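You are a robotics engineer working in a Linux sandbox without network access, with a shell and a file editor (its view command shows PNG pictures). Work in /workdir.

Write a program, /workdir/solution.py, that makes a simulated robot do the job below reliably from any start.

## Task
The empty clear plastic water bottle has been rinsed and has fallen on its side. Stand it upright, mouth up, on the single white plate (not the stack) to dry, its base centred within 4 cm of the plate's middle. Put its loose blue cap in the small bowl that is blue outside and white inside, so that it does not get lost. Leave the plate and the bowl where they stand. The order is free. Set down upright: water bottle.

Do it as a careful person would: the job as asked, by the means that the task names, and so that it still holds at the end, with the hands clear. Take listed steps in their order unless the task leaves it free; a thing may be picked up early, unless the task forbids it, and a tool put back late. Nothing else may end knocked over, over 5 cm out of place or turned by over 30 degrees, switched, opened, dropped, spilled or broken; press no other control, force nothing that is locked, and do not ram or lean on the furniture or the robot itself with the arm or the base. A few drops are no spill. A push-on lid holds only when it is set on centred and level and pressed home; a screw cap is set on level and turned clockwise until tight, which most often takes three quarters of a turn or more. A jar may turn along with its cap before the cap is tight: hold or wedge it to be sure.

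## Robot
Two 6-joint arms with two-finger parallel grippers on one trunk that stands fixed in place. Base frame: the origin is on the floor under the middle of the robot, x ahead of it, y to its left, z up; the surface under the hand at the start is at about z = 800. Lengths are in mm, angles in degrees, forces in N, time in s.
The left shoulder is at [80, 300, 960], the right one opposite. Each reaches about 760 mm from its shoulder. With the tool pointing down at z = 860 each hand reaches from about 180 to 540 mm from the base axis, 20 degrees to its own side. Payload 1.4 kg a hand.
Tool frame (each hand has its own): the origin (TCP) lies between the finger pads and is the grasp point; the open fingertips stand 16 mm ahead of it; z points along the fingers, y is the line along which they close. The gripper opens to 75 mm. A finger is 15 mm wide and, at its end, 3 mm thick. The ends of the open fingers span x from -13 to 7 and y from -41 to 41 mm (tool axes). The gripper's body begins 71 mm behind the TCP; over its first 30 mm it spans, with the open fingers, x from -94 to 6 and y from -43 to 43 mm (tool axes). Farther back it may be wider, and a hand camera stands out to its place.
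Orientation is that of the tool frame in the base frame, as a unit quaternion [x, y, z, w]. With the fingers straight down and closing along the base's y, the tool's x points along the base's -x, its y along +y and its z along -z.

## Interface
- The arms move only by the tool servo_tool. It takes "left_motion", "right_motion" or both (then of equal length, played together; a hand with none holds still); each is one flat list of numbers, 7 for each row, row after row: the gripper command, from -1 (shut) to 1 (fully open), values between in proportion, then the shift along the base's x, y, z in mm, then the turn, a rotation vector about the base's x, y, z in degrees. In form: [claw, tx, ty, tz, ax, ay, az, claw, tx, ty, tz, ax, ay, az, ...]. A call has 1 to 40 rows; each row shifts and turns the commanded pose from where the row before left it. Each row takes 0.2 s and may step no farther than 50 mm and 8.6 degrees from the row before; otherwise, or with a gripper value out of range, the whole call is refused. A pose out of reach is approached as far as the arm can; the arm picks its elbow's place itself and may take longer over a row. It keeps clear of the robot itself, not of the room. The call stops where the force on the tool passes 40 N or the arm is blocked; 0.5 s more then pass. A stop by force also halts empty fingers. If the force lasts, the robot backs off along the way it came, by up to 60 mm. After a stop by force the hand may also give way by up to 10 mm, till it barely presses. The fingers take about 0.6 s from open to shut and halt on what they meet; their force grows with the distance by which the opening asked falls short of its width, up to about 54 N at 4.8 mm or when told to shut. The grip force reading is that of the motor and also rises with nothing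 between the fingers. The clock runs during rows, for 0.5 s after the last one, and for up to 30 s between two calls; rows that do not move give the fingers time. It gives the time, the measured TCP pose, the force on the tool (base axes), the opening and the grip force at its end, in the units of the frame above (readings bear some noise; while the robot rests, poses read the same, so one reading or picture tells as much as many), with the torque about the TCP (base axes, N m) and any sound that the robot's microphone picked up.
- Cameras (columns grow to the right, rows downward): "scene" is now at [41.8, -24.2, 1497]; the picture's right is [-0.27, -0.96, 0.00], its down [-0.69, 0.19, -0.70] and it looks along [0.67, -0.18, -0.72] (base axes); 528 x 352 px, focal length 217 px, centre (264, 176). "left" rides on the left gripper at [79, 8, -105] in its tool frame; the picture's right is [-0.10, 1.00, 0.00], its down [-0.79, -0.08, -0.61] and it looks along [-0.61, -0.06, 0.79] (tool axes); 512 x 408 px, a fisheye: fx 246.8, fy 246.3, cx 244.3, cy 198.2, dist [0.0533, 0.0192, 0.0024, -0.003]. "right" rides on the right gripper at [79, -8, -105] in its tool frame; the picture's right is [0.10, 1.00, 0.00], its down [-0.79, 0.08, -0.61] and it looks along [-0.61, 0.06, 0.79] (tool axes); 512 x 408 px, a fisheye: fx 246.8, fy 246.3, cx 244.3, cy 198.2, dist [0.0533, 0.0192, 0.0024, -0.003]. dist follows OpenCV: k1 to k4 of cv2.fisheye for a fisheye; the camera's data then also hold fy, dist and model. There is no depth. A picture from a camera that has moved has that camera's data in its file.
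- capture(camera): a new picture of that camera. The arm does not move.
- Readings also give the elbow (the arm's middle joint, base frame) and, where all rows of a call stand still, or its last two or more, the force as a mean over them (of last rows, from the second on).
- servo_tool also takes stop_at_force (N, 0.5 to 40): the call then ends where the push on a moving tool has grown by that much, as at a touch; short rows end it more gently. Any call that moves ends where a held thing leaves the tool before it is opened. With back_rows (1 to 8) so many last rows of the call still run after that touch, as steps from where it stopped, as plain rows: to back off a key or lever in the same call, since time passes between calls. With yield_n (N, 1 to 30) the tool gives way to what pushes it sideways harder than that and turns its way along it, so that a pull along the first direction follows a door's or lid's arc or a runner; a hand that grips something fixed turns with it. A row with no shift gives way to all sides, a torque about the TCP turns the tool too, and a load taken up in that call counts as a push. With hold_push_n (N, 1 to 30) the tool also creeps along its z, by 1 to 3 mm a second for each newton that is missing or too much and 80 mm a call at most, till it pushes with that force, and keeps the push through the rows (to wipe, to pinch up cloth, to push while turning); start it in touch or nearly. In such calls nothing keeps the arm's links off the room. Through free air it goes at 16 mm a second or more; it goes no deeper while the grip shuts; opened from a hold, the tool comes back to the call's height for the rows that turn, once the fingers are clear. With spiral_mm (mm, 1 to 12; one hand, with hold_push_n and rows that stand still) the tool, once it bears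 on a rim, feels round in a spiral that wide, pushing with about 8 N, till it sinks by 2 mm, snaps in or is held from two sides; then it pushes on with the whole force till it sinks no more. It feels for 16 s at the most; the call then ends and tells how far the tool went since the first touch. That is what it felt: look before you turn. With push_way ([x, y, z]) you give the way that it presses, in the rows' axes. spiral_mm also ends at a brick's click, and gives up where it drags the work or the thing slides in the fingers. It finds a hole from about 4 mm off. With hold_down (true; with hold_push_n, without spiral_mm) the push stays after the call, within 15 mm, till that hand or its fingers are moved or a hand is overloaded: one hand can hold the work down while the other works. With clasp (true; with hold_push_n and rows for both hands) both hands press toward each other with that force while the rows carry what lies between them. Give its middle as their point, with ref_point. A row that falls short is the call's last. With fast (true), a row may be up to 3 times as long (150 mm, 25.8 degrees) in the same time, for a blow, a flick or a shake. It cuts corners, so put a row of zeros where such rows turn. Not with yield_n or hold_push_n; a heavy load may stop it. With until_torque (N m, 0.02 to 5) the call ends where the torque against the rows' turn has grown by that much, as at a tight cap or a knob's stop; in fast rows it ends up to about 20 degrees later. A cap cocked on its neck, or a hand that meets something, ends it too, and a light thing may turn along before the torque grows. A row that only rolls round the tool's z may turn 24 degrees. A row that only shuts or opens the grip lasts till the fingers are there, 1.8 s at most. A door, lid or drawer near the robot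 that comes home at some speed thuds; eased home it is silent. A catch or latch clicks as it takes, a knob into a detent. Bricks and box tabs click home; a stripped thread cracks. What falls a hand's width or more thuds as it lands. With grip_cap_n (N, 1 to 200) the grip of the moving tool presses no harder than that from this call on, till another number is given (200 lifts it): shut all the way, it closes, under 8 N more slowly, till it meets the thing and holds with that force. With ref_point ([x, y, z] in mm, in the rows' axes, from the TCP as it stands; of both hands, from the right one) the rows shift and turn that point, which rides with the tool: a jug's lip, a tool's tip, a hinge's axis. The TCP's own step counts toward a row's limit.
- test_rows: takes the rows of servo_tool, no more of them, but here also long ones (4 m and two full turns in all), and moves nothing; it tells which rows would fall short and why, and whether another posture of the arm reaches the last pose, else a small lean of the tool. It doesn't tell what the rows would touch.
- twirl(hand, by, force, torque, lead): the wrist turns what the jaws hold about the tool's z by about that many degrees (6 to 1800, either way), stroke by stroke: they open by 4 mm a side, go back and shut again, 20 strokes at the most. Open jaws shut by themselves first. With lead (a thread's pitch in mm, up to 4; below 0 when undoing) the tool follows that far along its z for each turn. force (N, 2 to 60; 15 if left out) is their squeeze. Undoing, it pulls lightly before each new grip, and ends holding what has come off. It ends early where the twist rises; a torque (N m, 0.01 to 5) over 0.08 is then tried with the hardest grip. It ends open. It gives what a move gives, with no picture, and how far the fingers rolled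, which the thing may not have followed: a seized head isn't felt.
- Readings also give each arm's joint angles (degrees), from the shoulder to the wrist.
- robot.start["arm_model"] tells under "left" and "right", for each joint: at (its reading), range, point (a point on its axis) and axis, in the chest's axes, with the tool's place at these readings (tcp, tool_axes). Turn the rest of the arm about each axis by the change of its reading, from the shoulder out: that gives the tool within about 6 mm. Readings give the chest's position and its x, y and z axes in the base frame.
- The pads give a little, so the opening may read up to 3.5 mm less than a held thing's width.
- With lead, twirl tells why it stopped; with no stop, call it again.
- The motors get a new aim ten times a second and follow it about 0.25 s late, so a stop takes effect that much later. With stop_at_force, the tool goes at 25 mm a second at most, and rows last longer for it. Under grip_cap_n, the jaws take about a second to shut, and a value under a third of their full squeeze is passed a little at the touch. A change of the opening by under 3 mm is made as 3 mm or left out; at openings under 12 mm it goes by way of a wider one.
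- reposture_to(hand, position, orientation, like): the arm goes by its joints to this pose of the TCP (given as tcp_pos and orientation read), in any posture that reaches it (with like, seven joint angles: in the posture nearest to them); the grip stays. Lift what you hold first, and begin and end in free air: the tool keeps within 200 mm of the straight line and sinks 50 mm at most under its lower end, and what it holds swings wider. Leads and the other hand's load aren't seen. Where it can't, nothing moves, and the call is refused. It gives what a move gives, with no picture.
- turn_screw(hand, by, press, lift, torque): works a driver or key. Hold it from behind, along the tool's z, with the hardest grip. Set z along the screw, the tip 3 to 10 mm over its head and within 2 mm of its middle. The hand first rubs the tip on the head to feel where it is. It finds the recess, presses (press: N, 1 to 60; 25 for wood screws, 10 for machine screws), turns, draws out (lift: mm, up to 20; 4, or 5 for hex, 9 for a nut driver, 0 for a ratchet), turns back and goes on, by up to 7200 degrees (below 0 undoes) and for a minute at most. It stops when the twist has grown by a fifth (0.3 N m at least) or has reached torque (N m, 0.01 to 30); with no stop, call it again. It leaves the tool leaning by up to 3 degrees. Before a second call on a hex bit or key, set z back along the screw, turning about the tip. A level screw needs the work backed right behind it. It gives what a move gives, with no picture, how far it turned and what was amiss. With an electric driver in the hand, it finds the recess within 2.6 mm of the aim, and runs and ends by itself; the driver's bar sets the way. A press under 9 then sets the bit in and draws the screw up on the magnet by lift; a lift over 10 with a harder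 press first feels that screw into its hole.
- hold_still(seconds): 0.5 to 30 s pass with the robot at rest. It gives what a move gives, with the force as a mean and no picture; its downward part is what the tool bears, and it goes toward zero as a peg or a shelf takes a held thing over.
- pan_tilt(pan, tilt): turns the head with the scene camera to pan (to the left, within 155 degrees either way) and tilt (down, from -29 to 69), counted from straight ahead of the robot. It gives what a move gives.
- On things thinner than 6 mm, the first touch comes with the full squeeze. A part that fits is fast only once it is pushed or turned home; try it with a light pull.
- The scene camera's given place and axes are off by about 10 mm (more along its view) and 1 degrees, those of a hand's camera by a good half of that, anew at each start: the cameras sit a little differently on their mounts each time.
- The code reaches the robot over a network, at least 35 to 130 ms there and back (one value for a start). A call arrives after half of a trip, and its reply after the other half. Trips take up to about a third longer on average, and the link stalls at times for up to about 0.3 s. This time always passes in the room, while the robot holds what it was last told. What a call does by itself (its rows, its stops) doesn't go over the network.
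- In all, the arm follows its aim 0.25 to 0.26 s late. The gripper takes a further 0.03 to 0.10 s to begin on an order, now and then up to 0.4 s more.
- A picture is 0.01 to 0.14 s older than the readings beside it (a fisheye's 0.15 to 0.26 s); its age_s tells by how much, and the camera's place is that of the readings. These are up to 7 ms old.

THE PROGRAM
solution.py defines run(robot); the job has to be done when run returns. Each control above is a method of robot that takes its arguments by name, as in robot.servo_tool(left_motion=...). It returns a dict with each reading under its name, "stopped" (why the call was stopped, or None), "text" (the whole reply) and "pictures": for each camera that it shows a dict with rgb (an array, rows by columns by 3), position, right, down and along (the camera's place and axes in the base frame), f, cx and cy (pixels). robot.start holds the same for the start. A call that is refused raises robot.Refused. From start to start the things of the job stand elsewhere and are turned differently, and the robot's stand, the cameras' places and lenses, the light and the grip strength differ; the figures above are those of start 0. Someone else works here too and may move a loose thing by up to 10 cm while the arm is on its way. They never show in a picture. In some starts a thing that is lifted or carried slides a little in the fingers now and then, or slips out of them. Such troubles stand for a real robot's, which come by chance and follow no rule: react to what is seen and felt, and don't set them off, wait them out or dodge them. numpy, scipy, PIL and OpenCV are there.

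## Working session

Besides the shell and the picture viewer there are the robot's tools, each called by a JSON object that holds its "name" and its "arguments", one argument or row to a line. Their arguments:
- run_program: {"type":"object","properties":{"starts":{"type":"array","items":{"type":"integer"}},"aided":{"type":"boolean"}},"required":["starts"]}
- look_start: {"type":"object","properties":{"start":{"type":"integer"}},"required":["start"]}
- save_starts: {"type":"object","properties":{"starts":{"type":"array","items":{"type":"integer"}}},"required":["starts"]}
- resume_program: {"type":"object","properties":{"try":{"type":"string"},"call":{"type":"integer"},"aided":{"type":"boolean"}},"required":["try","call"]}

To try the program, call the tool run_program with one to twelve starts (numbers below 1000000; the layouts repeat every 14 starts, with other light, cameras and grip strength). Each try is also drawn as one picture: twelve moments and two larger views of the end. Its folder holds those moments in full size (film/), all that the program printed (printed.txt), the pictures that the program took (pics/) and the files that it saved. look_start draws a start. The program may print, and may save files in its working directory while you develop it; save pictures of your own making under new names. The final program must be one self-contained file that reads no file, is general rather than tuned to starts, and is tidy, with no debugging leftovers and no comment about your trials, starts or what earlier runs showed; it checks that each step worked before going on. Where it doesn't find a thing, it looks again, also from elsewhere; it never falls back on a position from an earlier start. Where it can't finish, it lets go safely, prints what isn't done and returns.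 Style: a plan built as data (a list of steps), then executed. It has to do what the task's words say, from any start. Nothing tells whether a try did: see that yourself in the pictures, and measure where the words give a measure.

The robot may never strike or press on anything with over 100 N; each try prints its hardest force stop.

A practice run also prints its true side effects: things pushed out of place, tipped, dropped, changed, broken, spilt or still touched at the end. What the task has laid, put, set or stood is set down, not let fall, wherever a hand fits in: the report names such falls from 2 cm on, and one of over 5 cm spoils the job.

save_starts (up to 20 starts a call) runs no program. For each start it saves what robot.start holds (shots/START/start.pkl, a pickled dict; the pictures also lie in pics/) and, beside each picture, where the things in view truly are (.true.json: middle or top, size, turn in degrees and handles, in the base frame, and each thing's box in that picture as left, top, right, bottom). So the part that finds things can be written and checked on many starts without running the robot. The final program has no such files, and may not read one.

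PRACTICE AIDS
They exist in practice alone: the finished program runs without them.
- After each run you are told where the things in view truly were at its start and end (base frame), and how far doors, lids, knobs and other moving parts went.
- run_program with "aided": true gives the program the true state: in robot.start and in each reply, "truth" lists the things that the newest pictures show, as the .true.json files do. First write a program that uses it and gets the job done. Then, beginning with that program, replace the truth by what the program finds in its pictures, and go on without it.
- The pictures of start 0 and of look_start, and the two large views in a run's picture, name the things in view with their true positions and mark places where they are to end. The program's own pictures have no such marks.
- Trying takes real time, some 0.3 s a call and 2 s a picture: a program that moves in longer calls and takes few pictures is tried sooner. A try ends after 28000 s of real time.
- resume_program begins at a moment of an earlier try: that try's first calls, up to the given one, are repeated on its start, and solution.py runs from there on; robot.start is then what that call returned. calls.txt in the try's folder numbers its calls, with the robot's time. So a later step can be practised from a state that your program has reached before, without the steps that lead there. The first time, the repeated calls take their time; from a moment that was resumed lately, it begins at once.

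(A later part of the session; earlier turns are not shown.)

View /tmp/m0.png

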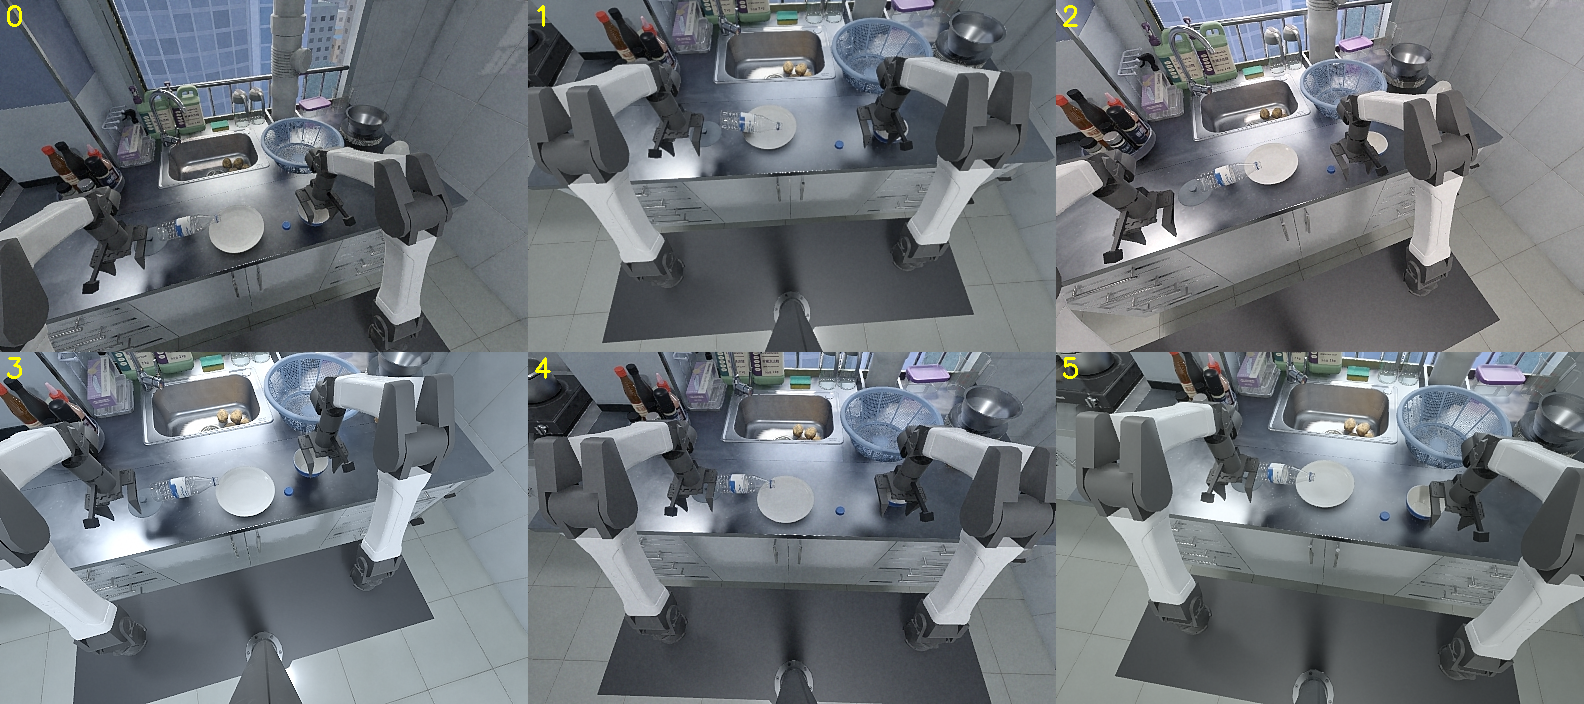

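View /tmp/m1.png

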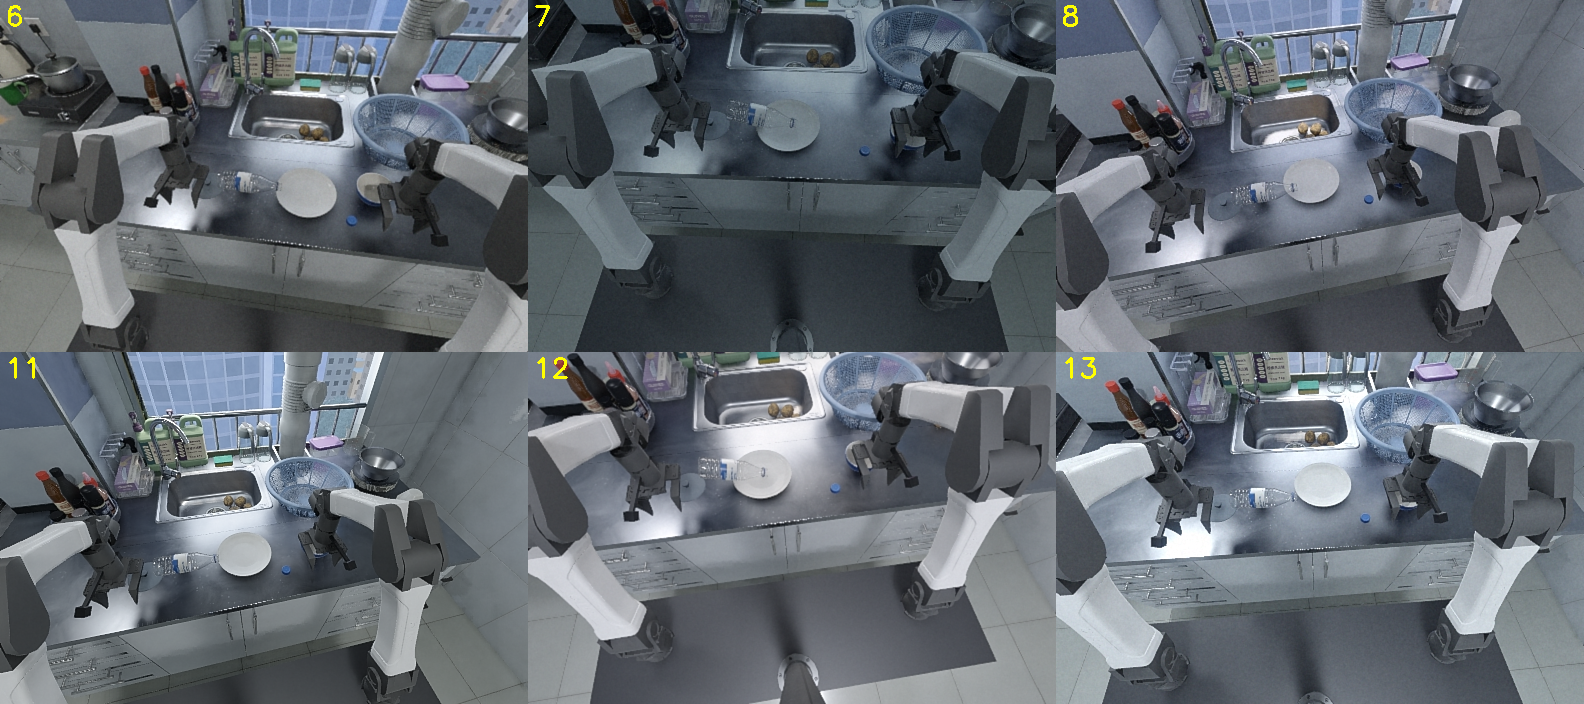

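View /tmp/m2.png

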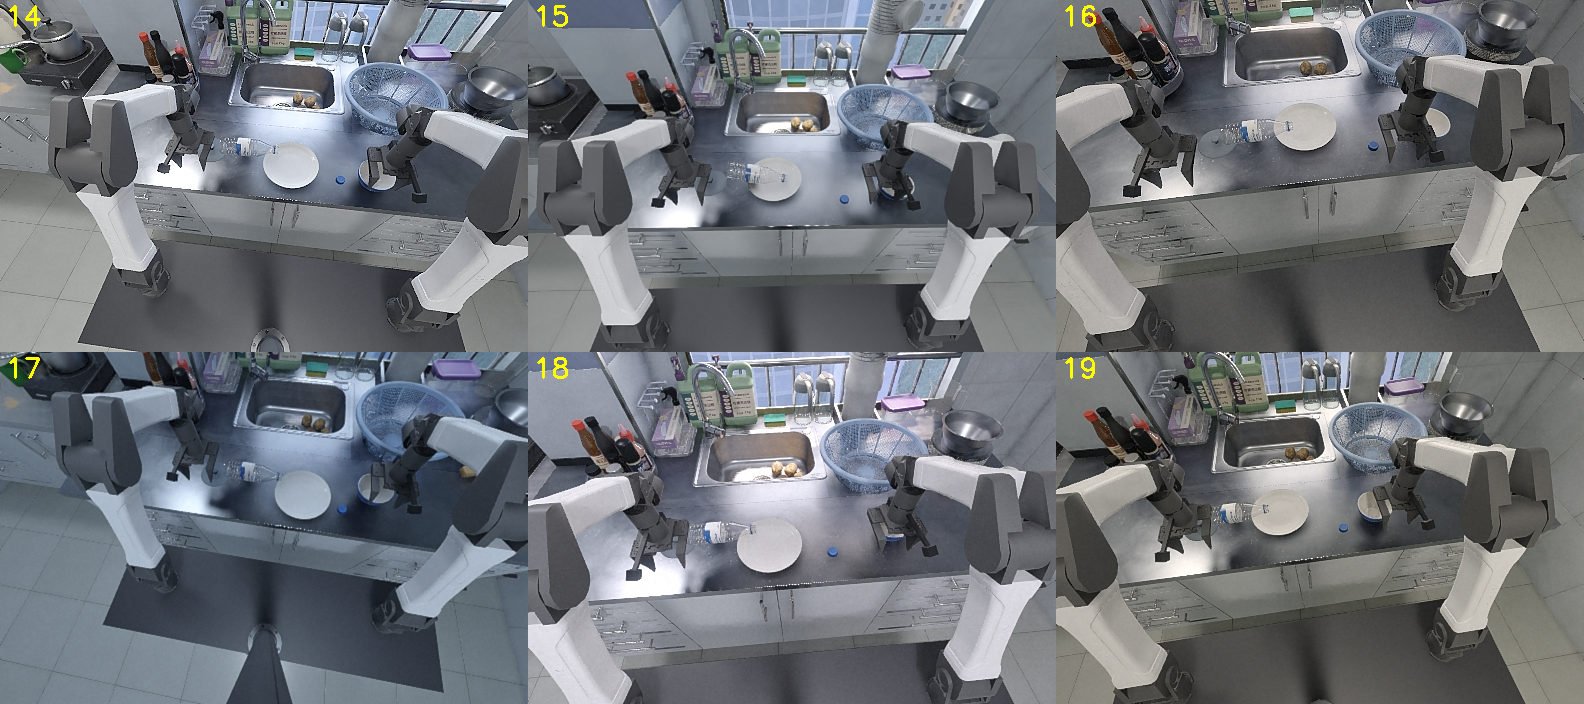

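```bash
cd /workdir; cat > lib_dev.py <<'E'
import pickle,json,os,numpy as np,cv2
def load(s):
    d=pickle.load(open(f'/workdir/shots/{s}/start.pkl','rb'))
    T={}
    for c in ['scene','left','right']:
        for t in json.load(open(f'/workdir/shots/{s}/pics/000_{c}.true.json'))['things']:
            T[t['name']]=t
    return d,T
def project(p,P):
    P=np.asarray(P,float)-np.asarray(p['position'])
    x=P@np.asarray(p['right']);y=P@np.asarray(p['down']);z=P@np.asarray(p['along'])
    if p.get('model')=='fisheye':
        r=np.hypot(x,y)+1e-9;t=np.arctan2(r,z);k=p['dist']
        td=t*(1+k[0]*t**2+k[1]*t**4+k[2]*t**6+k[3]*t**8)
        return p['cx']+p['f']*td*x/r,p['cy']+p['fy']*td*y/r
    return p['cx']+p['f']*x/z,p['cy']+p['f']*y/z
E
python3 -c "
from lib_dev import *
ims=[]
for s in [0,1,2,3,4,5,6,7,8,11,12,13]:
    d,T=load(s);p=d['pictures']['scene']
    u,v=project(p,T['water bottle']['centre']);u=int(u);v=int(v)
    im=p['rgb'][v-35:v+35,u-55:u+75,::-1]
    im=cv2.resize(im,None,fx=4,fy=4,interpolation=cv2.INTER_CUBIC);cv2.putText(im,str(s),(5,25),0,0.9,(0,255,255),2);ims.append(im)
cv2.imwrite('/tmp/m.png',np.vstack([np.hstack(ims[i*3:i*3+3]) for i in range(4)]))
"
```

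```text
(no output)
```

View /tmp/m.png

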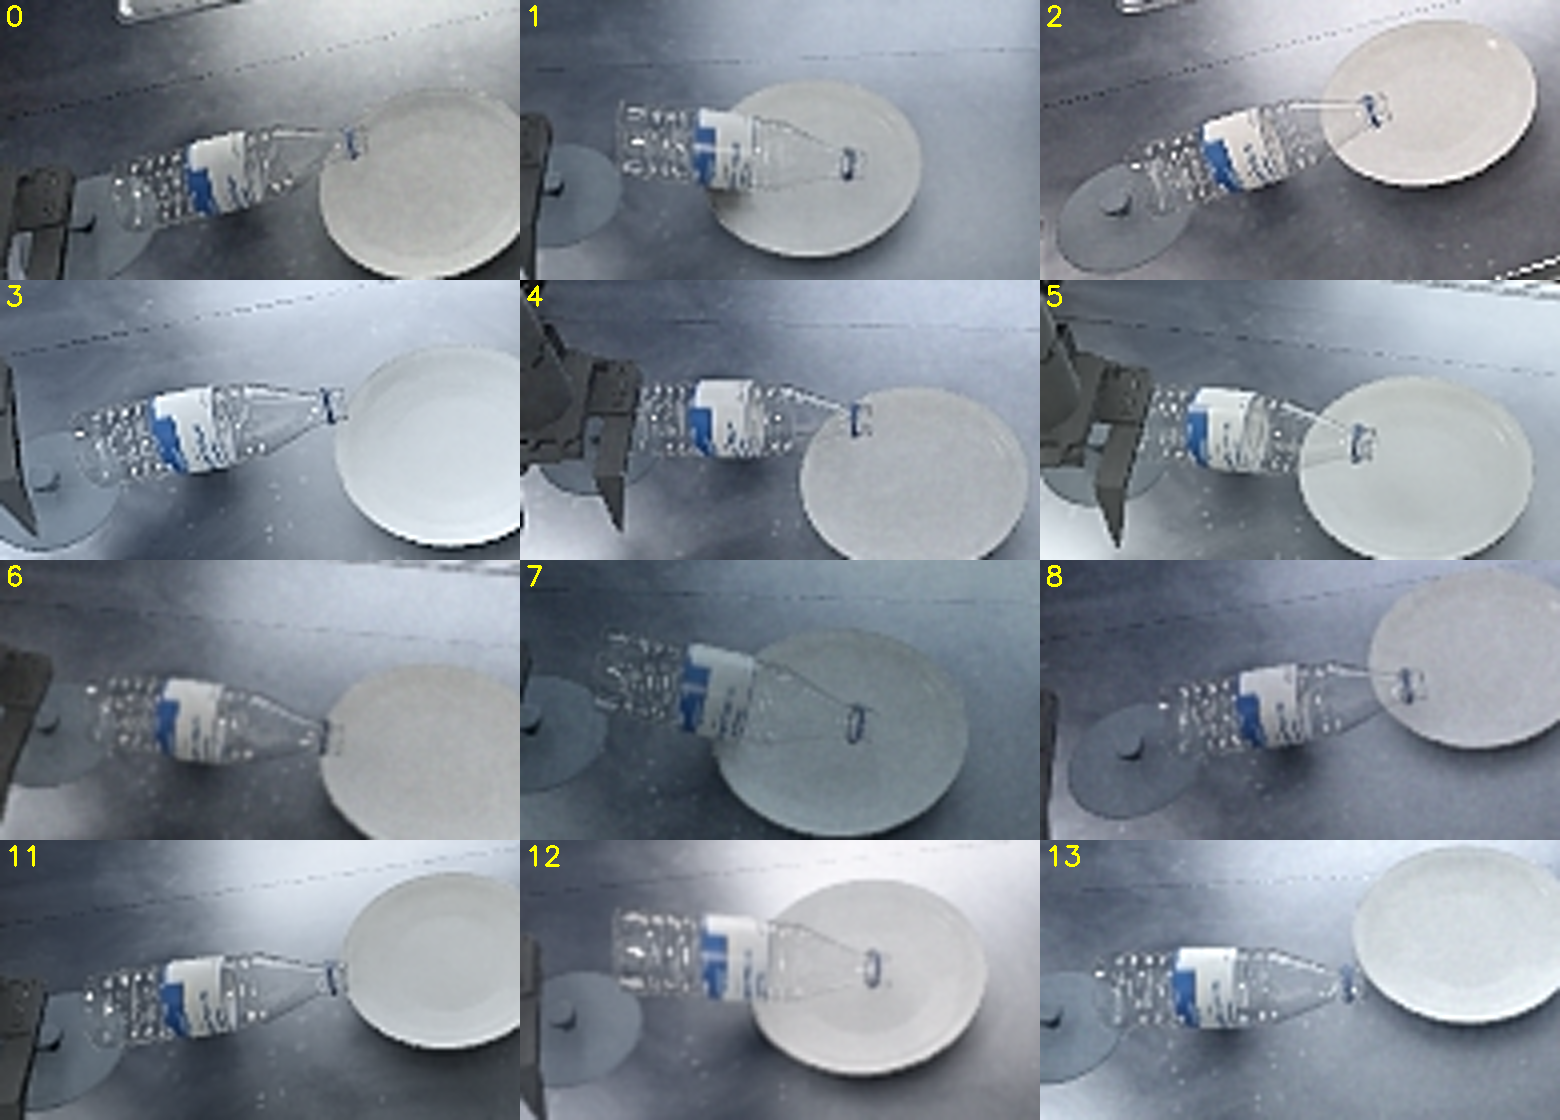

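```bash
cd /workdir; cat > kin_dev.py <<'E'
import numpy as np
from scipy.spatial.transform import Rotation as Rot
from scipy.optimize import least_squares
from lib_dev import load
d,_=load(0)
def rot(v): return Rot.from_rotvec(v).as_matrix()
class Kin:
    def __init__(s,m,chest=np.array([0,0,960.])):
        i=[0,1,3,4,5,6]
        s.q0=np.array(m['at'])[i];s.rng=np.array(m['range'])[i];s.pt=np.array(m['point'])[i]+chest;s.ax=np.array(m['axis'])[i]
        s.tcp=np.array(m['tcp'])+chest;s.R=np.array(m['tool_axes']).T
    def fk(s,q):
        p=s.tcp.copy();R=s.R.copy()
        for j in range(5,-1,-1):
            r=rot(s.ax[j]*np.radians(q[j]-s.q0[j]));p=s.pt[j]+r@(p-s.pt[j]);R=r@R
        return p,R
    def ik(s,p,R,q=None,m=2):
        q=s.q0 if q is None else q
        def f(q):
            a,b=s.fk(q);return np.r_[a-p,200*Rot.from_matrix(b@R.T).as_rotvec()]
        r=least_squares(f,np.clip(q,s.rng[:,0]+m+.1,s.rng[:,1]-m-.1),bounds=(s.rng[:,0]+m,s.rng[:,1]-m),max_nfev=60)
        return r.x,np.linalg.norm(r.fun)
K={h:Kin(d['arm_model'][h]) for h in ['left','right']}
def graspR(axis,alpha,beta):
    axis=np.array(axis,float);axis/=np.linalg.norm(axis)
    dn=np.array([0,0,-1.]);dn-=axis*(dn@axis);dn/=np.linalg.norm(dn)
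    dn=rot(axis*np.radians(beta))@dn
    a=np.radians(alpha)
    z=np.cos(a)*dn-np.sin(a)*axis;x=-np.cos(a)*axis-np.sin(a)*dn
    return np.c_[x,np.cross(z,x),z]
def placeR(yaw,alpha):
    h=np.array([np.cos(np.radians(yaw)),np.sin(np.radians(yaw)),0]);u=np.array([0,0,1.]);a=np.radians(alpha)
    z=np.cos(a)*h-np.sin(a)*u;x=-np.cos(a)*u-np.sin(a)*h
    return np.c_[x,np.cross(z,x),z]
if __name__=='__main__':
  np.set_printoptions(precision=0,suppress=True)
  for P,ax in [([535,132,834],[0,-1,0]),([580,96,841],[0,-1,0]),([535,103,843],[0,-1,-.25]),([680,96,841],[0,-1,0])]:
    for h in ['left','right']:
      for al in [0,10,20]:
        out=[]
        for be in [0,10,20,30,40]:
            R=graspR(ax,al,be)
            q,e=K[h].ik(np.array(P,float),R);q2,e2=K[h].ik(np.array(P,float)-70*R[:,2],R,q)
            out.append(f'{be}:{e:.0f}/{e2:.0f}')
            if e<1 and e2<1: out.append(str(q));break
        print(P,h,al,*out)
  for P in [[434,-56,910],[601,-49,910],[596,-72,910],[544,57,910],[690,-100,910]]:
    for h in ['left','right']:
      for al in [0,10,20]:
        out=[]
        for yaw in [-90,-75,-60,-45,-30,-15,0]:
            if h=='right':yaw=-yaw
            q,e=K[h].ik(np.array(P,float),placeR(yaw,al))
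            out.append(f'{yaw}:{e:.0f}')
            if abs(yaw)==45: qq=q
        print(P,h,al,*out,qq)
E
python3 kin_dev.py
```

```text
[535, 132, 834] left 0 0:0/14 10:0/0 [ 25.  54.  60.  57.  94. -65.]
[535, 132, 834] left 10 0:9/27 10:0/0 [ 28.  62.  48.  67. 104. -61.]
[535, 132, 834] left 20 0:20/41 10:0/13 20:0/0 [ 32.  60.  56.  58. 117. -56.]
[535, 132, 834] right 0 0:74/83 10:59/64 20:48/52 30:43/50 40:36/46
[535, 132, 834] right 10 0:60/62 10:45/44 20:36/38 30:32/36 40:24/30
[535, 132, 834] right 20 0:48/43 10:35/29 20:30/28 30:24/24 40:14/17
[580, 96, 841] left 0 0:34/47 10:10/16 20:0/0 [ 28.  61.  47.  54.  99. -63.]
[580, 96, 841] left 10 0:45/61 10:22/31 20:0/3 30:0/0 [ 32.  59.  55.  44. 114. -60.]
[580, 96, 841] left 20 0:56/74 10:35/48 20:15/22 30:0/0 [ 34.  73.  32.  62. 123. -55.]
[580, 96, 841] right 0 0:74/84 10:54/59 20:36/39 30:27/33 40:21/29
[580, 96, 841] right 10 0:60/65 10:40/39 20:23/21 30:16/19 40:9/14
[580, 96, 841] right 20 0:48/46 10:27/20 20:14/11 30:8/8 40:0/1
[535, 103, 843] left 0 0:24/44 10:0/13 20:0/0 [ 34.  57.  58.  56. 112. -61.]
[535, 103, 843] left 10 0:36/59 10:13/30 20:0/1 30:0/0 [ 37.  57.  64.  47. 127. -58.]
[535, 103, 843] left 20 0:49/74 10:27/47 20:7/22 30:0/0 [ 39.  68.  46.  63. 135. -51.]
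[535, 103, 843] right 0 0:41/42 10:37/34 20:43/43 30:46/49 40:45/51
[535, 103, 843] right 10 0:31/23 10:32/26 20:37/33 30:38/38 40:36/38
[535, 103, 843] right 20 0:25/13 10:30/21 20:33/27 30:34/30 40:30/29
[680, 96, 841] left 0 0:91/102 10:66/70 20:42/38 30:18/7 40:0/0 [ 26.  74.  32.  38. 106. -70.]
[680, 96, 841] left 10 0:100/114 10:76/83 20:54/53 30:32/24 40:11/2
[680, 96, 841] left 20 0:109/125 10:87/97 20:66/70 30:46/44 40:27/19
[680, 96, 841] right 0 0:123/132 10:100/103 20:77/73 30:55/44 40:34/18
[680, 96, 841] right 10 0:112/116 10:89/86 20:66/56 30:44/27 40:23/1
[680, 96, 841] right 20 0:102/101 10:79/71 20:57/42 30:35/13 40:16/13
[434, -56, 910] left 0 -90:0 -75:0 -60:0 -45:0 -30:0 -15:0 0:0 [ 43.  33. 134. -78.  88.  -0.]
[434, -56, 910] left 10 -90:0 -75:0 -60:0 -45:0 -30:0 -15:0 0:0 [ 43.  26. 131. -57.  88.  -0.]
[434, -56, 910] left 20 -90:0 -75:0 -60:0 -45:0 -30:0 -15:0 0:0 [ 43.  22. 124. -36.  88.  -1.]
[434, -56, 910] right 0 90:0 75:0 60:0 45:1 30:2 15:0 0:0 [ 26.  26. 150. -86.  71.  -0.]
[434, -56, 910] right 10 90:0 75:0 60:0 45:0 30:0 15:0 0:0 [ 27.  17. 147. -63.  72.  -3.]
[434, -56, 910] right 20 90:0 75:0 60:0 45:0 30:0 15:0 0:0 [ 28.  11. 140. -40.  74.  -6.]
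[601, -49, 910] left 0 -90:0 -75:0 -60:0 -45:0 -30:0 -15:0 0:0 [ 29.  51.  96. -57.  74.  -0.]
[601, -49, 910] left 10 -90:0 -75:0 -60:0 -45:0 -30:0 -15:0 0:0 [ 29.  47.  92. -38.  74.  -3.]
[601, -49, 910] left 20 -90:1 -75:0 -60:0 -45:0 -30:0 -15:0 0:0 [ 29.  46.  83. -19.  75.  -5.]
[601, -49, 910] right 0 90:0 75:0 60:0 45:0 30:0 15:0 0:0 [ 18.  45. 108. -63.  62.   0.]
[601, -49, 910] right 10 90:0 75:0 60:0 45:0 30:0 15:0 0:0 [ 18.  40. 105. -44.  64.  -5.]
[601, -49, 910] right 20 90:0 75:0 60:0 45:0 30:0 15:0 0:0 [ 19.  38.  97. -23.  66.  -9.]
[596, -72, 910] left 0 -90:0 -75:0 -60:0 -45:0 -30:0 -15:0 0:0 [ 31.  52.  94. -56.  76.  -0.]
[596, -72, 910] left 10 -90:0 -75:0 -60:0 -45:0 -30:0 -15:0 0:0 [ 32.  48.  89. -37.  77.  -2.]
[596, -72, 910] left 20 -90:1 -75:0 -60:0 -45:0 -30:0 -15:0 0:0 [ 32.  48.  80. -18.  78.  -5.]
[596, -72, 910] right 0 90:0 75:0 60:0 45:0 30:0 15:0 0:0 [ 15.  44. 112. -65.  60.   0.]
[596, -72, 910] right 10 90:0 75:0 60:0 45:0 30:0 15:0 0:0 [ 15.  38. 108. -45.  61.  -6.]
[596, -72, 910] right 20 90:0 75:0 60:0 45:0 30:0 15:0 0:0 [ 16.  36. 101. -24.  63. -11.]
[544, 57, 910] left 0 -90:0 -75:0 -60:0 -45:0 -30:0 -15:0 0:0 [ 19.  38. 125. -72.  64.  -0.]
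[544, 57, 910] left 10 -90:0 -75:0 -60:0 -45:0 -30:0 -15:0 0:0 [ 20.  31. 121. -51.  65.  -5.]
[544, 57, 910] left 20 -90:0 -75:0 -60:0 -45:0 -30:0 -15:0 0:0 [ 20.  28. 114. -31.  67.  -9.]
[544, 57, 910] right 0 90:0 75:0 60:0 45:0 30:0 15:0 0:0 [ 33.  44. 110. -64.  78.   0.]
[544, 57, 910] right 10 90:0 75:0 60:0 45:0 30:0 15:0 0:0 [ 33.  39. 106. -46.  79.  -2.]
[544, 57, 910] right 20 90:0 75:0 60:0 45:0 30:0 15:0 0:0 [ 34.  37.  99. -26.  79.  -4.]
[690, -100, 910] left 0 -90:49 -75:20 -60:0 -45:0 -30:0 -15:0 0:2 [ 29.  73.  50. -33.  74.  -0.]
[690, -100, 910] left 10 -90:54 -75:27 -60:4 -45:0 -30:0 -15:0 0:11 [ 29.  73.  39. -12.  74.  -3.]
[690, -100, 910] left 20 -90:64 -75:40 -60:20 -45:7 -30:4 -15:10 0:26 [30. 82. 14. 13. 76. -5.]
[690, -100, 910] right 0 90:16 75:0 60:0 45:0 30:0 15:0 0:0 [  9.  57.  83. -50.  54.   0.]
[690, -100, 910] right 10 90:30 75:0 60:0 45:0 30:0 15:0 0:0 [ 10.  54.  78. -30.  55.  -7.]
[690, -100, 910] right 20 90:44 75:11 60:0 45:0 30:0 15:0 0:0 [ 11.  54.  68.  -8.  58. -13.]
```

```bash
cd /workdir; cat > solution.py <<'E'
import numpy as np, pickle, time
from scipy.spatial.transform import Rotation as Rot
def rot(v): return Rot.from_rotvec(v).as_matrix()
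def graspR(axis,alpha,beta):
    axis=np.array(axis,float);axis/=np.linalg.norm(axis)
    dn=np.array([0,0,-1.]);dn-=axis*(dn@axis);dn/=np.linalg.norm(dn)
    dn=rot(axis*np.radians(beta))@dn
    a=np.radians(alpha)
    z=np.cos(a)*dn-np.sin(a)*axis;x=-np.cos(a)*axis-np.sin(a)*dn
    return np.c_[x,np.cross(z,x),z]
def run(robot):
    log=[]
    S={'r':robot.start}
    def pose(h): return np.array(S['r'][h+'_tcp_pos']),Rot.from_quat(S['r'][h+'_orientation']).as_matrix()
    def rec(tag,r):
        log.append((tag,r))
        if 'left_tcp_pos' in r: S['r']=r
        print('##',tag,list(r.get('pictures',{}).keys()),r.get('stopped'),r.get('clock'),r.get('left_tcp_pos'),r.get('left_orientation'),r.get('left_wrist_force'),r.get('right_tcp_pos'))
        return r
    def move(h,p,R,g=1,**kw):
        p0,R0=pose(h);d=np.array(p)-p0;w=np.degrees(Rot.from_matrix(R@R0.T).as_rotvec())
        n=int(max(1,np.ceil(np.linalg.norm(d)/30),np.ceil(np.linalg.norm(w)/7)))
        rows=[float(x) for x in np.tile(np.r_[g,d/n,w/n],n)]
        r=rec(f'move {h} {np.round(p)}',robot.servo_tool(**{h+'_motion':rows},**kw))
        p1,R1=pose(h);print('   err',np.round(p1-p,1),np.round(np.degrees(Rot.from_matrix(R1@R.T).as_rotvec()),1))
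        return r
    rec('start',robot.start)
    for i in range(2): r=rec('zero',robot.servo_tool(left_motion=[1,0,0,0,0,0,0]))
    print(r['text']);print(r.keys())
    D=np.diag([-1.,1,-1])
    move('right',[330,-420,1000],D)
    move('left',[330,380,1000],D)
    r=rec('pan',robot.pan_tilt(pan=-8,tilt=55));print(r['text'])
    r=rec('scene',robot.capture(camera='scene'));print(r['text']);print(r.keys())
    T={t['name']:t for t in r['truth']}
    c=np.array(T['water bottle']['centre'])
    R=graspR([0,-1,0],10,20)
    print(robot.test_rows(left_motion=[1,400,0,0,0,0,0]))
    for b in [160,110,60]:
        move('left',c-b*R[:,2],R)
        move('left',c-b*R[:,2],R)
        rec('left',robot.capture(camera='left'))
    c=np.array(T['lid']['centre'])
    for b in [120,60]:
        move('right',c+[0,0,b],D)
        rec('right',robot.capture(camera='right'))
    rec('scene',robot.capture(camera='scene'))
    pickle.dump(log,open('log.pkl','wb'))
E
```

```text
(no output)
```

{"name": "run_program", "arguments": {
  "starts": [1],
  "aided": true
}}

```text
start 1: the program ran to its end; ended at 20 s after 21 calls; force stops 0; side effects: none; picture: runs/002_start1/film.png
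truly, at the start (base frame, mm): water bottle middle [535.0, 103.0, 843.0], turned 141.0 degrees; side plate middle [538.0, 46.0, 810.0], turned 144.0 degrees; lid middle [450.0, -200.0, 806.0], turned -90.0 degrees; rice bowl middle [481.0, -373.0, 829.0], turned -103.0 degrees; sink stopper middle [530.0, 280.0, 813.0], turned 0.0 degrees; top left unit drawer middle [499.0, 605.0, 689.0], slid to 0.0 (shut 0.0, open 273.0); sesame oil bottle middle [766.0, 491.0, 870.0], turned -30.0 degrees; bottle cap middle [766.0, 491.0, 917.0], turned -30.0 degrees; blue colander middle [801.0, -396.0, 860.0], turned -90.0 degrees; top right unit drawer middle [499.0, -675.0, 688.0], slid to 0.0 (shut 0.0, open 273.0); vinegar bottle middle [821.0, 449.0, 880.0], turned -20.0 degrees
truly, at the end (base frame, mm): water bottle middle [535.0, 103.0, 843.0], turned 141.0 degrees; side plate middle [538.0, 46.0, 810.0], turned 144.0 degrees; lid middle [450.0, -200.0, 806.0], turned -90.0 degrees; rice bowl middle [481.0, -373.0, 829.0], turned -103.0 degrees; sink stopper middle [530.0, 280.0, 813.0], turned 0.0 degrees; blue colander middle [801.0, -396.0, 860.0], turned -90.0 degrees; right sink cupboard door middle [389.0, -219.0, 435.0], turned to 0.0 degrees (shut 0.0, open 108.0)
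truly, parts that move: top left unit drawer slides from 0 (shut) to 273 (open) mm: 0 at the start, 0 to 0 on the way, 0 at the end; top right unit drawer slides from 0 (shut) to 273 (open) mm: 0 at the start, 0 to 0 on the way, 0 at the end; right sink cupboard door turns from 0 (shut) to 108 (open) degrees: 0 at the start, 0 to 0 on the way, 0 at the end
[450.0, -200.0, 806.0], 'size': [32.0, 32.0, 13.0], 'yaw': -90.0, 'tilt': 0, 'foot_top_z': [800.0, 813.0]}, {'name': 'rice bowl', 'centre': [481.0, -373.0, 829.0], 'size': [120.0, 117.0, 58.0], 'yaw': -103.0, 'tilt': 0, 'foot_top_z': [800.0, 858.0]}, {'name': 'sink stopper', 'centre': [530.0, 280.0, 813.0], 'size': [116.0, 116.0, 27.0], 'yaw': 0.0, 'tilt': 0, 'foot_top_z': [800.0, 827.0], 'handles': [[530.0, 280.0, 820.0]]}, {'name': 'top left unit drawer', 'centre': [499.0, 605.0, 689.0], 'handles': [[342.0, 605.0, 701.0]], 'moves': 'slides', 'axis': [-1.0, 0.0, 0.0], 'now': 0.0, 'shut_open': [0.0, 273.0]}, {'name': 'top right unit drawer', 'centre': [499.0, -675.0, 688.0], 'handles': [[342.0, -675.0, 701.0]], 'moves': 'slides', 'axis': [-1.0, 0.0, 0.0], 'now': 0.0, 'shut_open': [0.0, 273.0]}], 'pictures': {}}
## move left [481.  75. 991.] [] None 10.3 [487.6, 70.0, 1000.0] [0.679, 0.707, 0.176, 0.092] [-9.4, 8.9, -4.6] [330.1, -419.2, 995.0]
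   err [ 6.5 -5.2  8.9] [-3.  -2.  -0.2]
## move left [481.  75. 991.] [] None 11.2 [488.5, 71.7, 990.5] [0.681, 0.704, 0.187, 0.077] [-9.9, 9.9, -8.1] [330.1, -419.2, 995.1]
   err [ 7.4 -3.5 -0.6] [-0.9 -1.6 -0.2]
## left ['left'] None None None None None None
## move left [498.  84. 945.] [] None 12.5 [482.8, 93.2, 938.7] [0.691, 0.7, 0.18, 0.013] [-7.0, 5.1, -2.4] [330.2, -419.2, 995.1]
   err [-15.1   9.3  -6.1] [3.7 4.3 0. ]
## move left [498.  84. 945.] [] None 13.3 [498.3, 83.0, 940.4] [0.682, 0.705, 0.184, 0.058] [6.2, -6.5, 1.7] [330.2, -419.2, 995.2]
   err [ 0.4 -0.9 -4.4] [0.3 0.2 0.2]
## left ['left'] None None None None None None
## move left [515.  93. 899.] [] None 14.5 [515.5, 92.8, 902.7] [0.684, 0.703, 0.183, 0.068] [7.4, -6.5, 2.0] [330.2, -419.3, 995.2]
   err [0.7 0.2 4.2] [-0.5 -0.5 -0.3]
## move left [515.  93. 899.] [] None 15.4 [515.9, 92.9, 902.0] [0.683, 0.704, 0.183, 0.068] [3.7, -2.3, 0.2] [330.2, -419.5, 995.6]
   err [1.1 0.3 3.5] [-0.5 -0.5 -0.2]
## left ['left'] None None None None None None
## move right [ 450. -200.  926.] [] None 17.9 [515.9, 93.1, 902.0] [0.683, 0.704, 0.183, 0.068] [4.4, -3.4, 1.6] [448.5, -200.8, 933.6]
   err [-1.5 -0.8  7.6] [ 0.6 -1.1  0.1]
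## right ['right'] None None None None None None
## move right [ 450. -200.  866.] [] None 19.3 [515.8, 93.0, 901.9] [0.683, 0.704, 0.183, 0.067] [2.9, -2.0, 1.2] [453.8, -200.0, 869.6]
   err [3.8 0.  3.6] [ 0.2 -0.8  0.1]
## right ['right'] None None None None None None
## scene ['scene'] None None None None None None
```

```bash
cd /workdir; ls runs/002_start1 runs/002_start1/pics; cut -c1-420 runs/002_start1/printed.txt | grep -v -E "^(left|right)_|^chest" | head -50; cat runs/002_start1/calls.txt | cut -c1-150 | head -8
```

```text
runs/002_start1:
calls.txt
film
film.png
log.pkl
pics
printed.txt
solution.py

runs/002_start1/pics:
000_left.json
000_left.png
000_right.json
000_right.png
000_scene.json
000_scene.png
007_scene.json
007_scene.png
011_left.json
011_left.png
015_left.json
015_left.png
018_left.json
018_left.png
021_right.json
021_right.png
023_right.json
023_right.png
024_scene.json
024_scene.png
## start ['scene', 'right', 'left'] None 0.0 [399.4, 300.1, 885.5] [0.003, 1.0, 0.001, 0.004] [-0.4, 0.4, -0.8] [397.4, -299.6, 884.6]
## zero [] None 0.8 [399.5, 300.0, 885.5] [0.003, 1.0, 0.001, 0.004] [-0.1, 0.1, 0.5] [397.4, -299.3, 884.6]
## zero [] None 1.6 [399.5, 300.0, 885.5] [0.003, 1.0, 0.001, 0.004] [-0.1, 1.0, 0.5] [397.4, -299.3, 884.6]
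clock: 1.6
left joints allow a turn about the tool's z of: [120.0, -120.0]
head pan, tilt: [-3.5, 64.8]
dict_keys(['stopped', 'text', 'clock', 'left_tcp_pos', 'left_orientation', 'left_wrist_force', 'left_mean force', 'left_wrist_torque', 'left_finger_gap', 'left_finger_force', 'left_joint angles', 'left_elbow', 'right_tcp_pos', 'right_orientation', 'right_wrist_force', 'right_mean force', 'right_wrist_torque', 'right_finger_gap', 'right_finger_force', 'right_joint angles', 'right_elbow', "left joints allow a turn abou
## move right [ 330 -420 1000] [] None 3.7 [399.5, 300.0, 885.5] [0.003, 1.0, 0.001, 0.004] [-0.1, 0.3, 0.7] [330.1, -419.0, 994.7]
   err [ 0.1  1.  -5.3] [ 0.   1.1 -0.1]
## move left [ 330  380 1000] [] None 5.5 [328.8, 378.9, 995.5] [-0.003, 1.0, 0.002, -0.007] [1.2, -1.4, -2.2] [330.1, -419.0, 994.8]
   err [-1.2 -1.1 -4.5] [0.2 0.8 0.3]
## pan [] None 6.8 [328.9, 379.0, 995.5] [-0.003, 1.0, 0.002, -0.007] [0.6, 0.3, -1.7] [330.1, -419.1, 994.9]
clock: 6.8
head pan, tilt: [-7.9, 55.1]
## scene ['scene'] None None None None None None
taken
dict_keys(['stopped', 'text', 'taken', 'truth', 'pictures'])
{'stopped': None, 'text': 'left hand would fall short: row 1 (row 1: joint 4 at its end (1 is at the shoulder); short by 321.0 mm and 0.0 degrees; no clear posture reaches the last pose from here)', 'left hand would fall short': 'row 1 (row 1: joint 4 at its end (1 is at the shoulder); short by 321.0 mm and 0.0 degrees; no clear posture reaches the last pose from here)', 'truth': [{'name': 'water bottle', 'centre': [
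## move left [481.  75. 991.] [] None 10.3 [487.6, 70.0, 1000.0] [0.679, 0.707, 0.176, 0.092] [-9.4, 8.9, -4.6] [330.1, -419.2, 995.0]
   err [ 6.5 -5.2  8.9] [-3.  -2.  -0.2]
## move left [481.  75. 991.] [] None 11.2 [488.5, 71.7, 990.5] [0.681, 0.704, 0.187, 0.077] [-9.9, 9.9, -8.1] [330.1, -419.2, 995.1]
   err [ 7.4 -3.5 -0.6] [-0.9 -1.6 -0.2]
## left ['left'] None None None None None None
## move left [498.  84. 945.] [] None 12.5 [482.8, 93.2, 938.7] [0.691, 0.7, 0.18, 0.013] [-7.0, 5.1, -2.4] [330.2, -419.2, 995.1]
   err [-15.1   9.3  -6.1] [3.7 4.3 0. ]
## move left [498.  84. 945.] [] None 13.3 [498.3, 83.0, 940.4] [0.682, 0.705, 0.184, 0.058] [6.2, -6.5, 1.7] [330.2, -419.2, 995.2]
   err [ 0.4 -0.9 -4.4] [0.3 0.2 0.2]
## left ['left'] None None None None None None
## move left [515.  93. 899.] [] None 14.5 [515.5, 92.8, 902.7] [0.684, 0.703, 0.183, 0.068] [7.4, -6.5, 2.0] [330.2, -419.3, 995.2]
   err [0.7 0.2 4.2] [-0.5 -0.5 -0.3]
## move left [515.  93. 899.] [] None 15.4 [515.9, 92.9, 902.0] [0.683, 0.704, 0.183, 0.068] [3.7, -2.3, 0.2] [330.2, -419.5, 995.6]
   err [1.1 0.3 3.5] [-0.5 -0.5 -0.2]
## left ['left'] None None None None None None
## move right [ 450. -200.  926.] [] None 17.9 [515.9, 93.1, 902.0] [0.683, 0.704, 0.183, 0.068] [4.4, -3.4, 1.6] [448.5, -200.8, 933.6]
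   err [-1.5 -0.8  7.6] [ 0.6 -1.1  0.1]
## right ['right'] None None None None None None
## move right [ 450. -200.  866.] [] None 19.3 [515.8, 93.0, 901.9] [0.683, 0.704, 0.183, 0.067] [2.9, -2.0, 1.2] [453.8, -200.0, 869.6]
   err [3.8 0.  3.6] [ 0.2 -0.8  0.1]
## right ['right'] None None None None None None
## scene ['scene'] None None None None None None
1 0.8 s servo_tool
2 1.6 s servo_tool
3 3.7 s servo_tool
4 5.5 s servo_tool
5 6.8 s pan_tilt
6 6.9 s capture
7 7.0 s test_rows
8 10.3 s servo_tool
```

View /workdir/runs/002_start1/film.png

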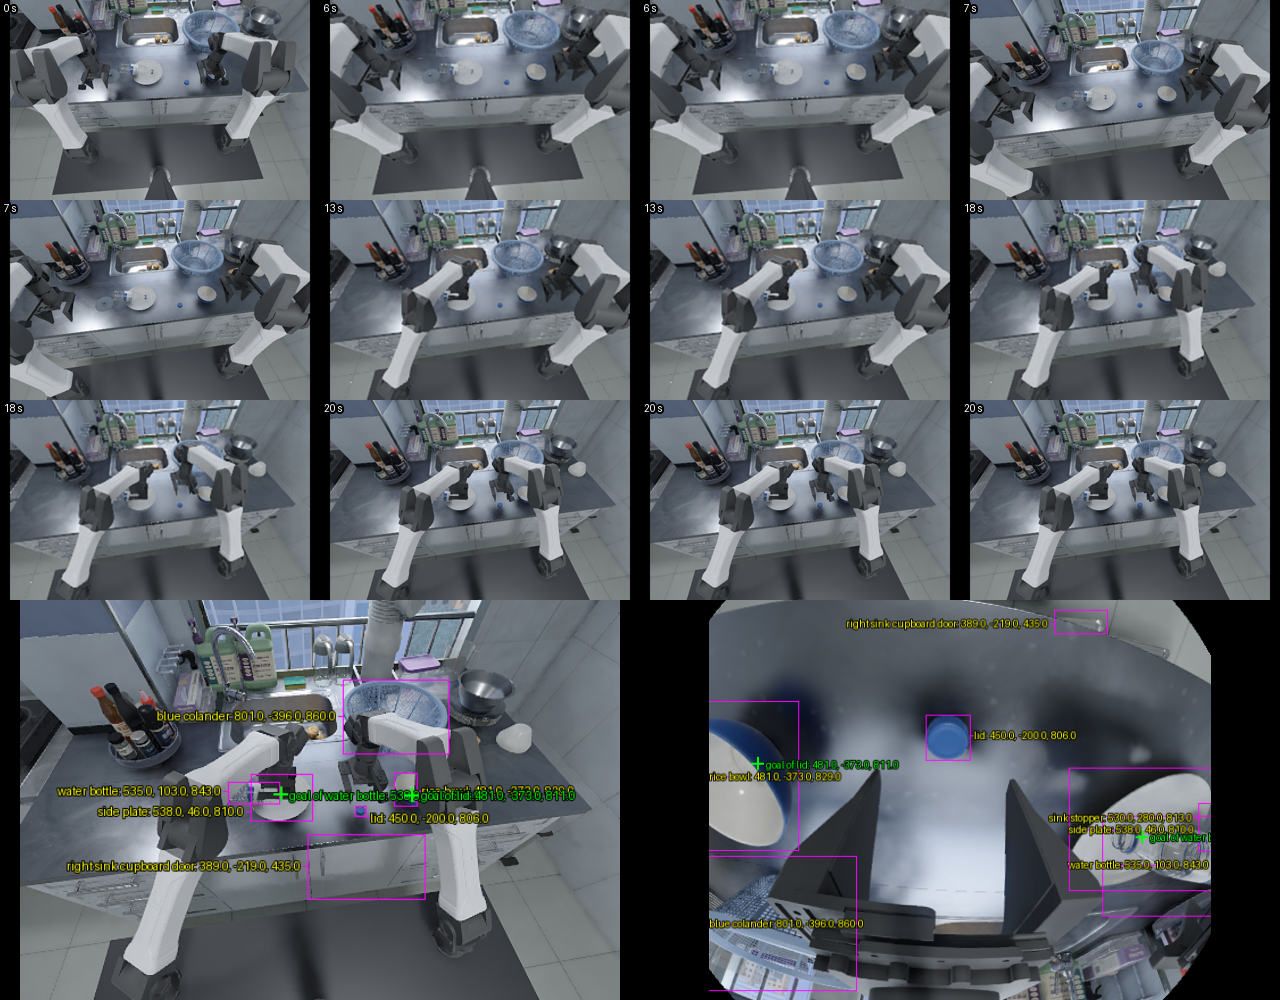

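```bash
cd /workdir/runs/002_start1/pics; python3 -c "
import cv2,numpy as np
a=[cv2.resize(cv2.imread(f),None,fx=1.5,fy=1.5,interpolation=cv2.INTER_CUBIC) for f in ['011_left.png','015_left.png','018_left.png','021_right.png']]
cv2.imwrite('/tmp/m.png',np.vstack([np.hstack(a[:2]),np.hstack(a[2:])]))"
```

```text
(no output)
```

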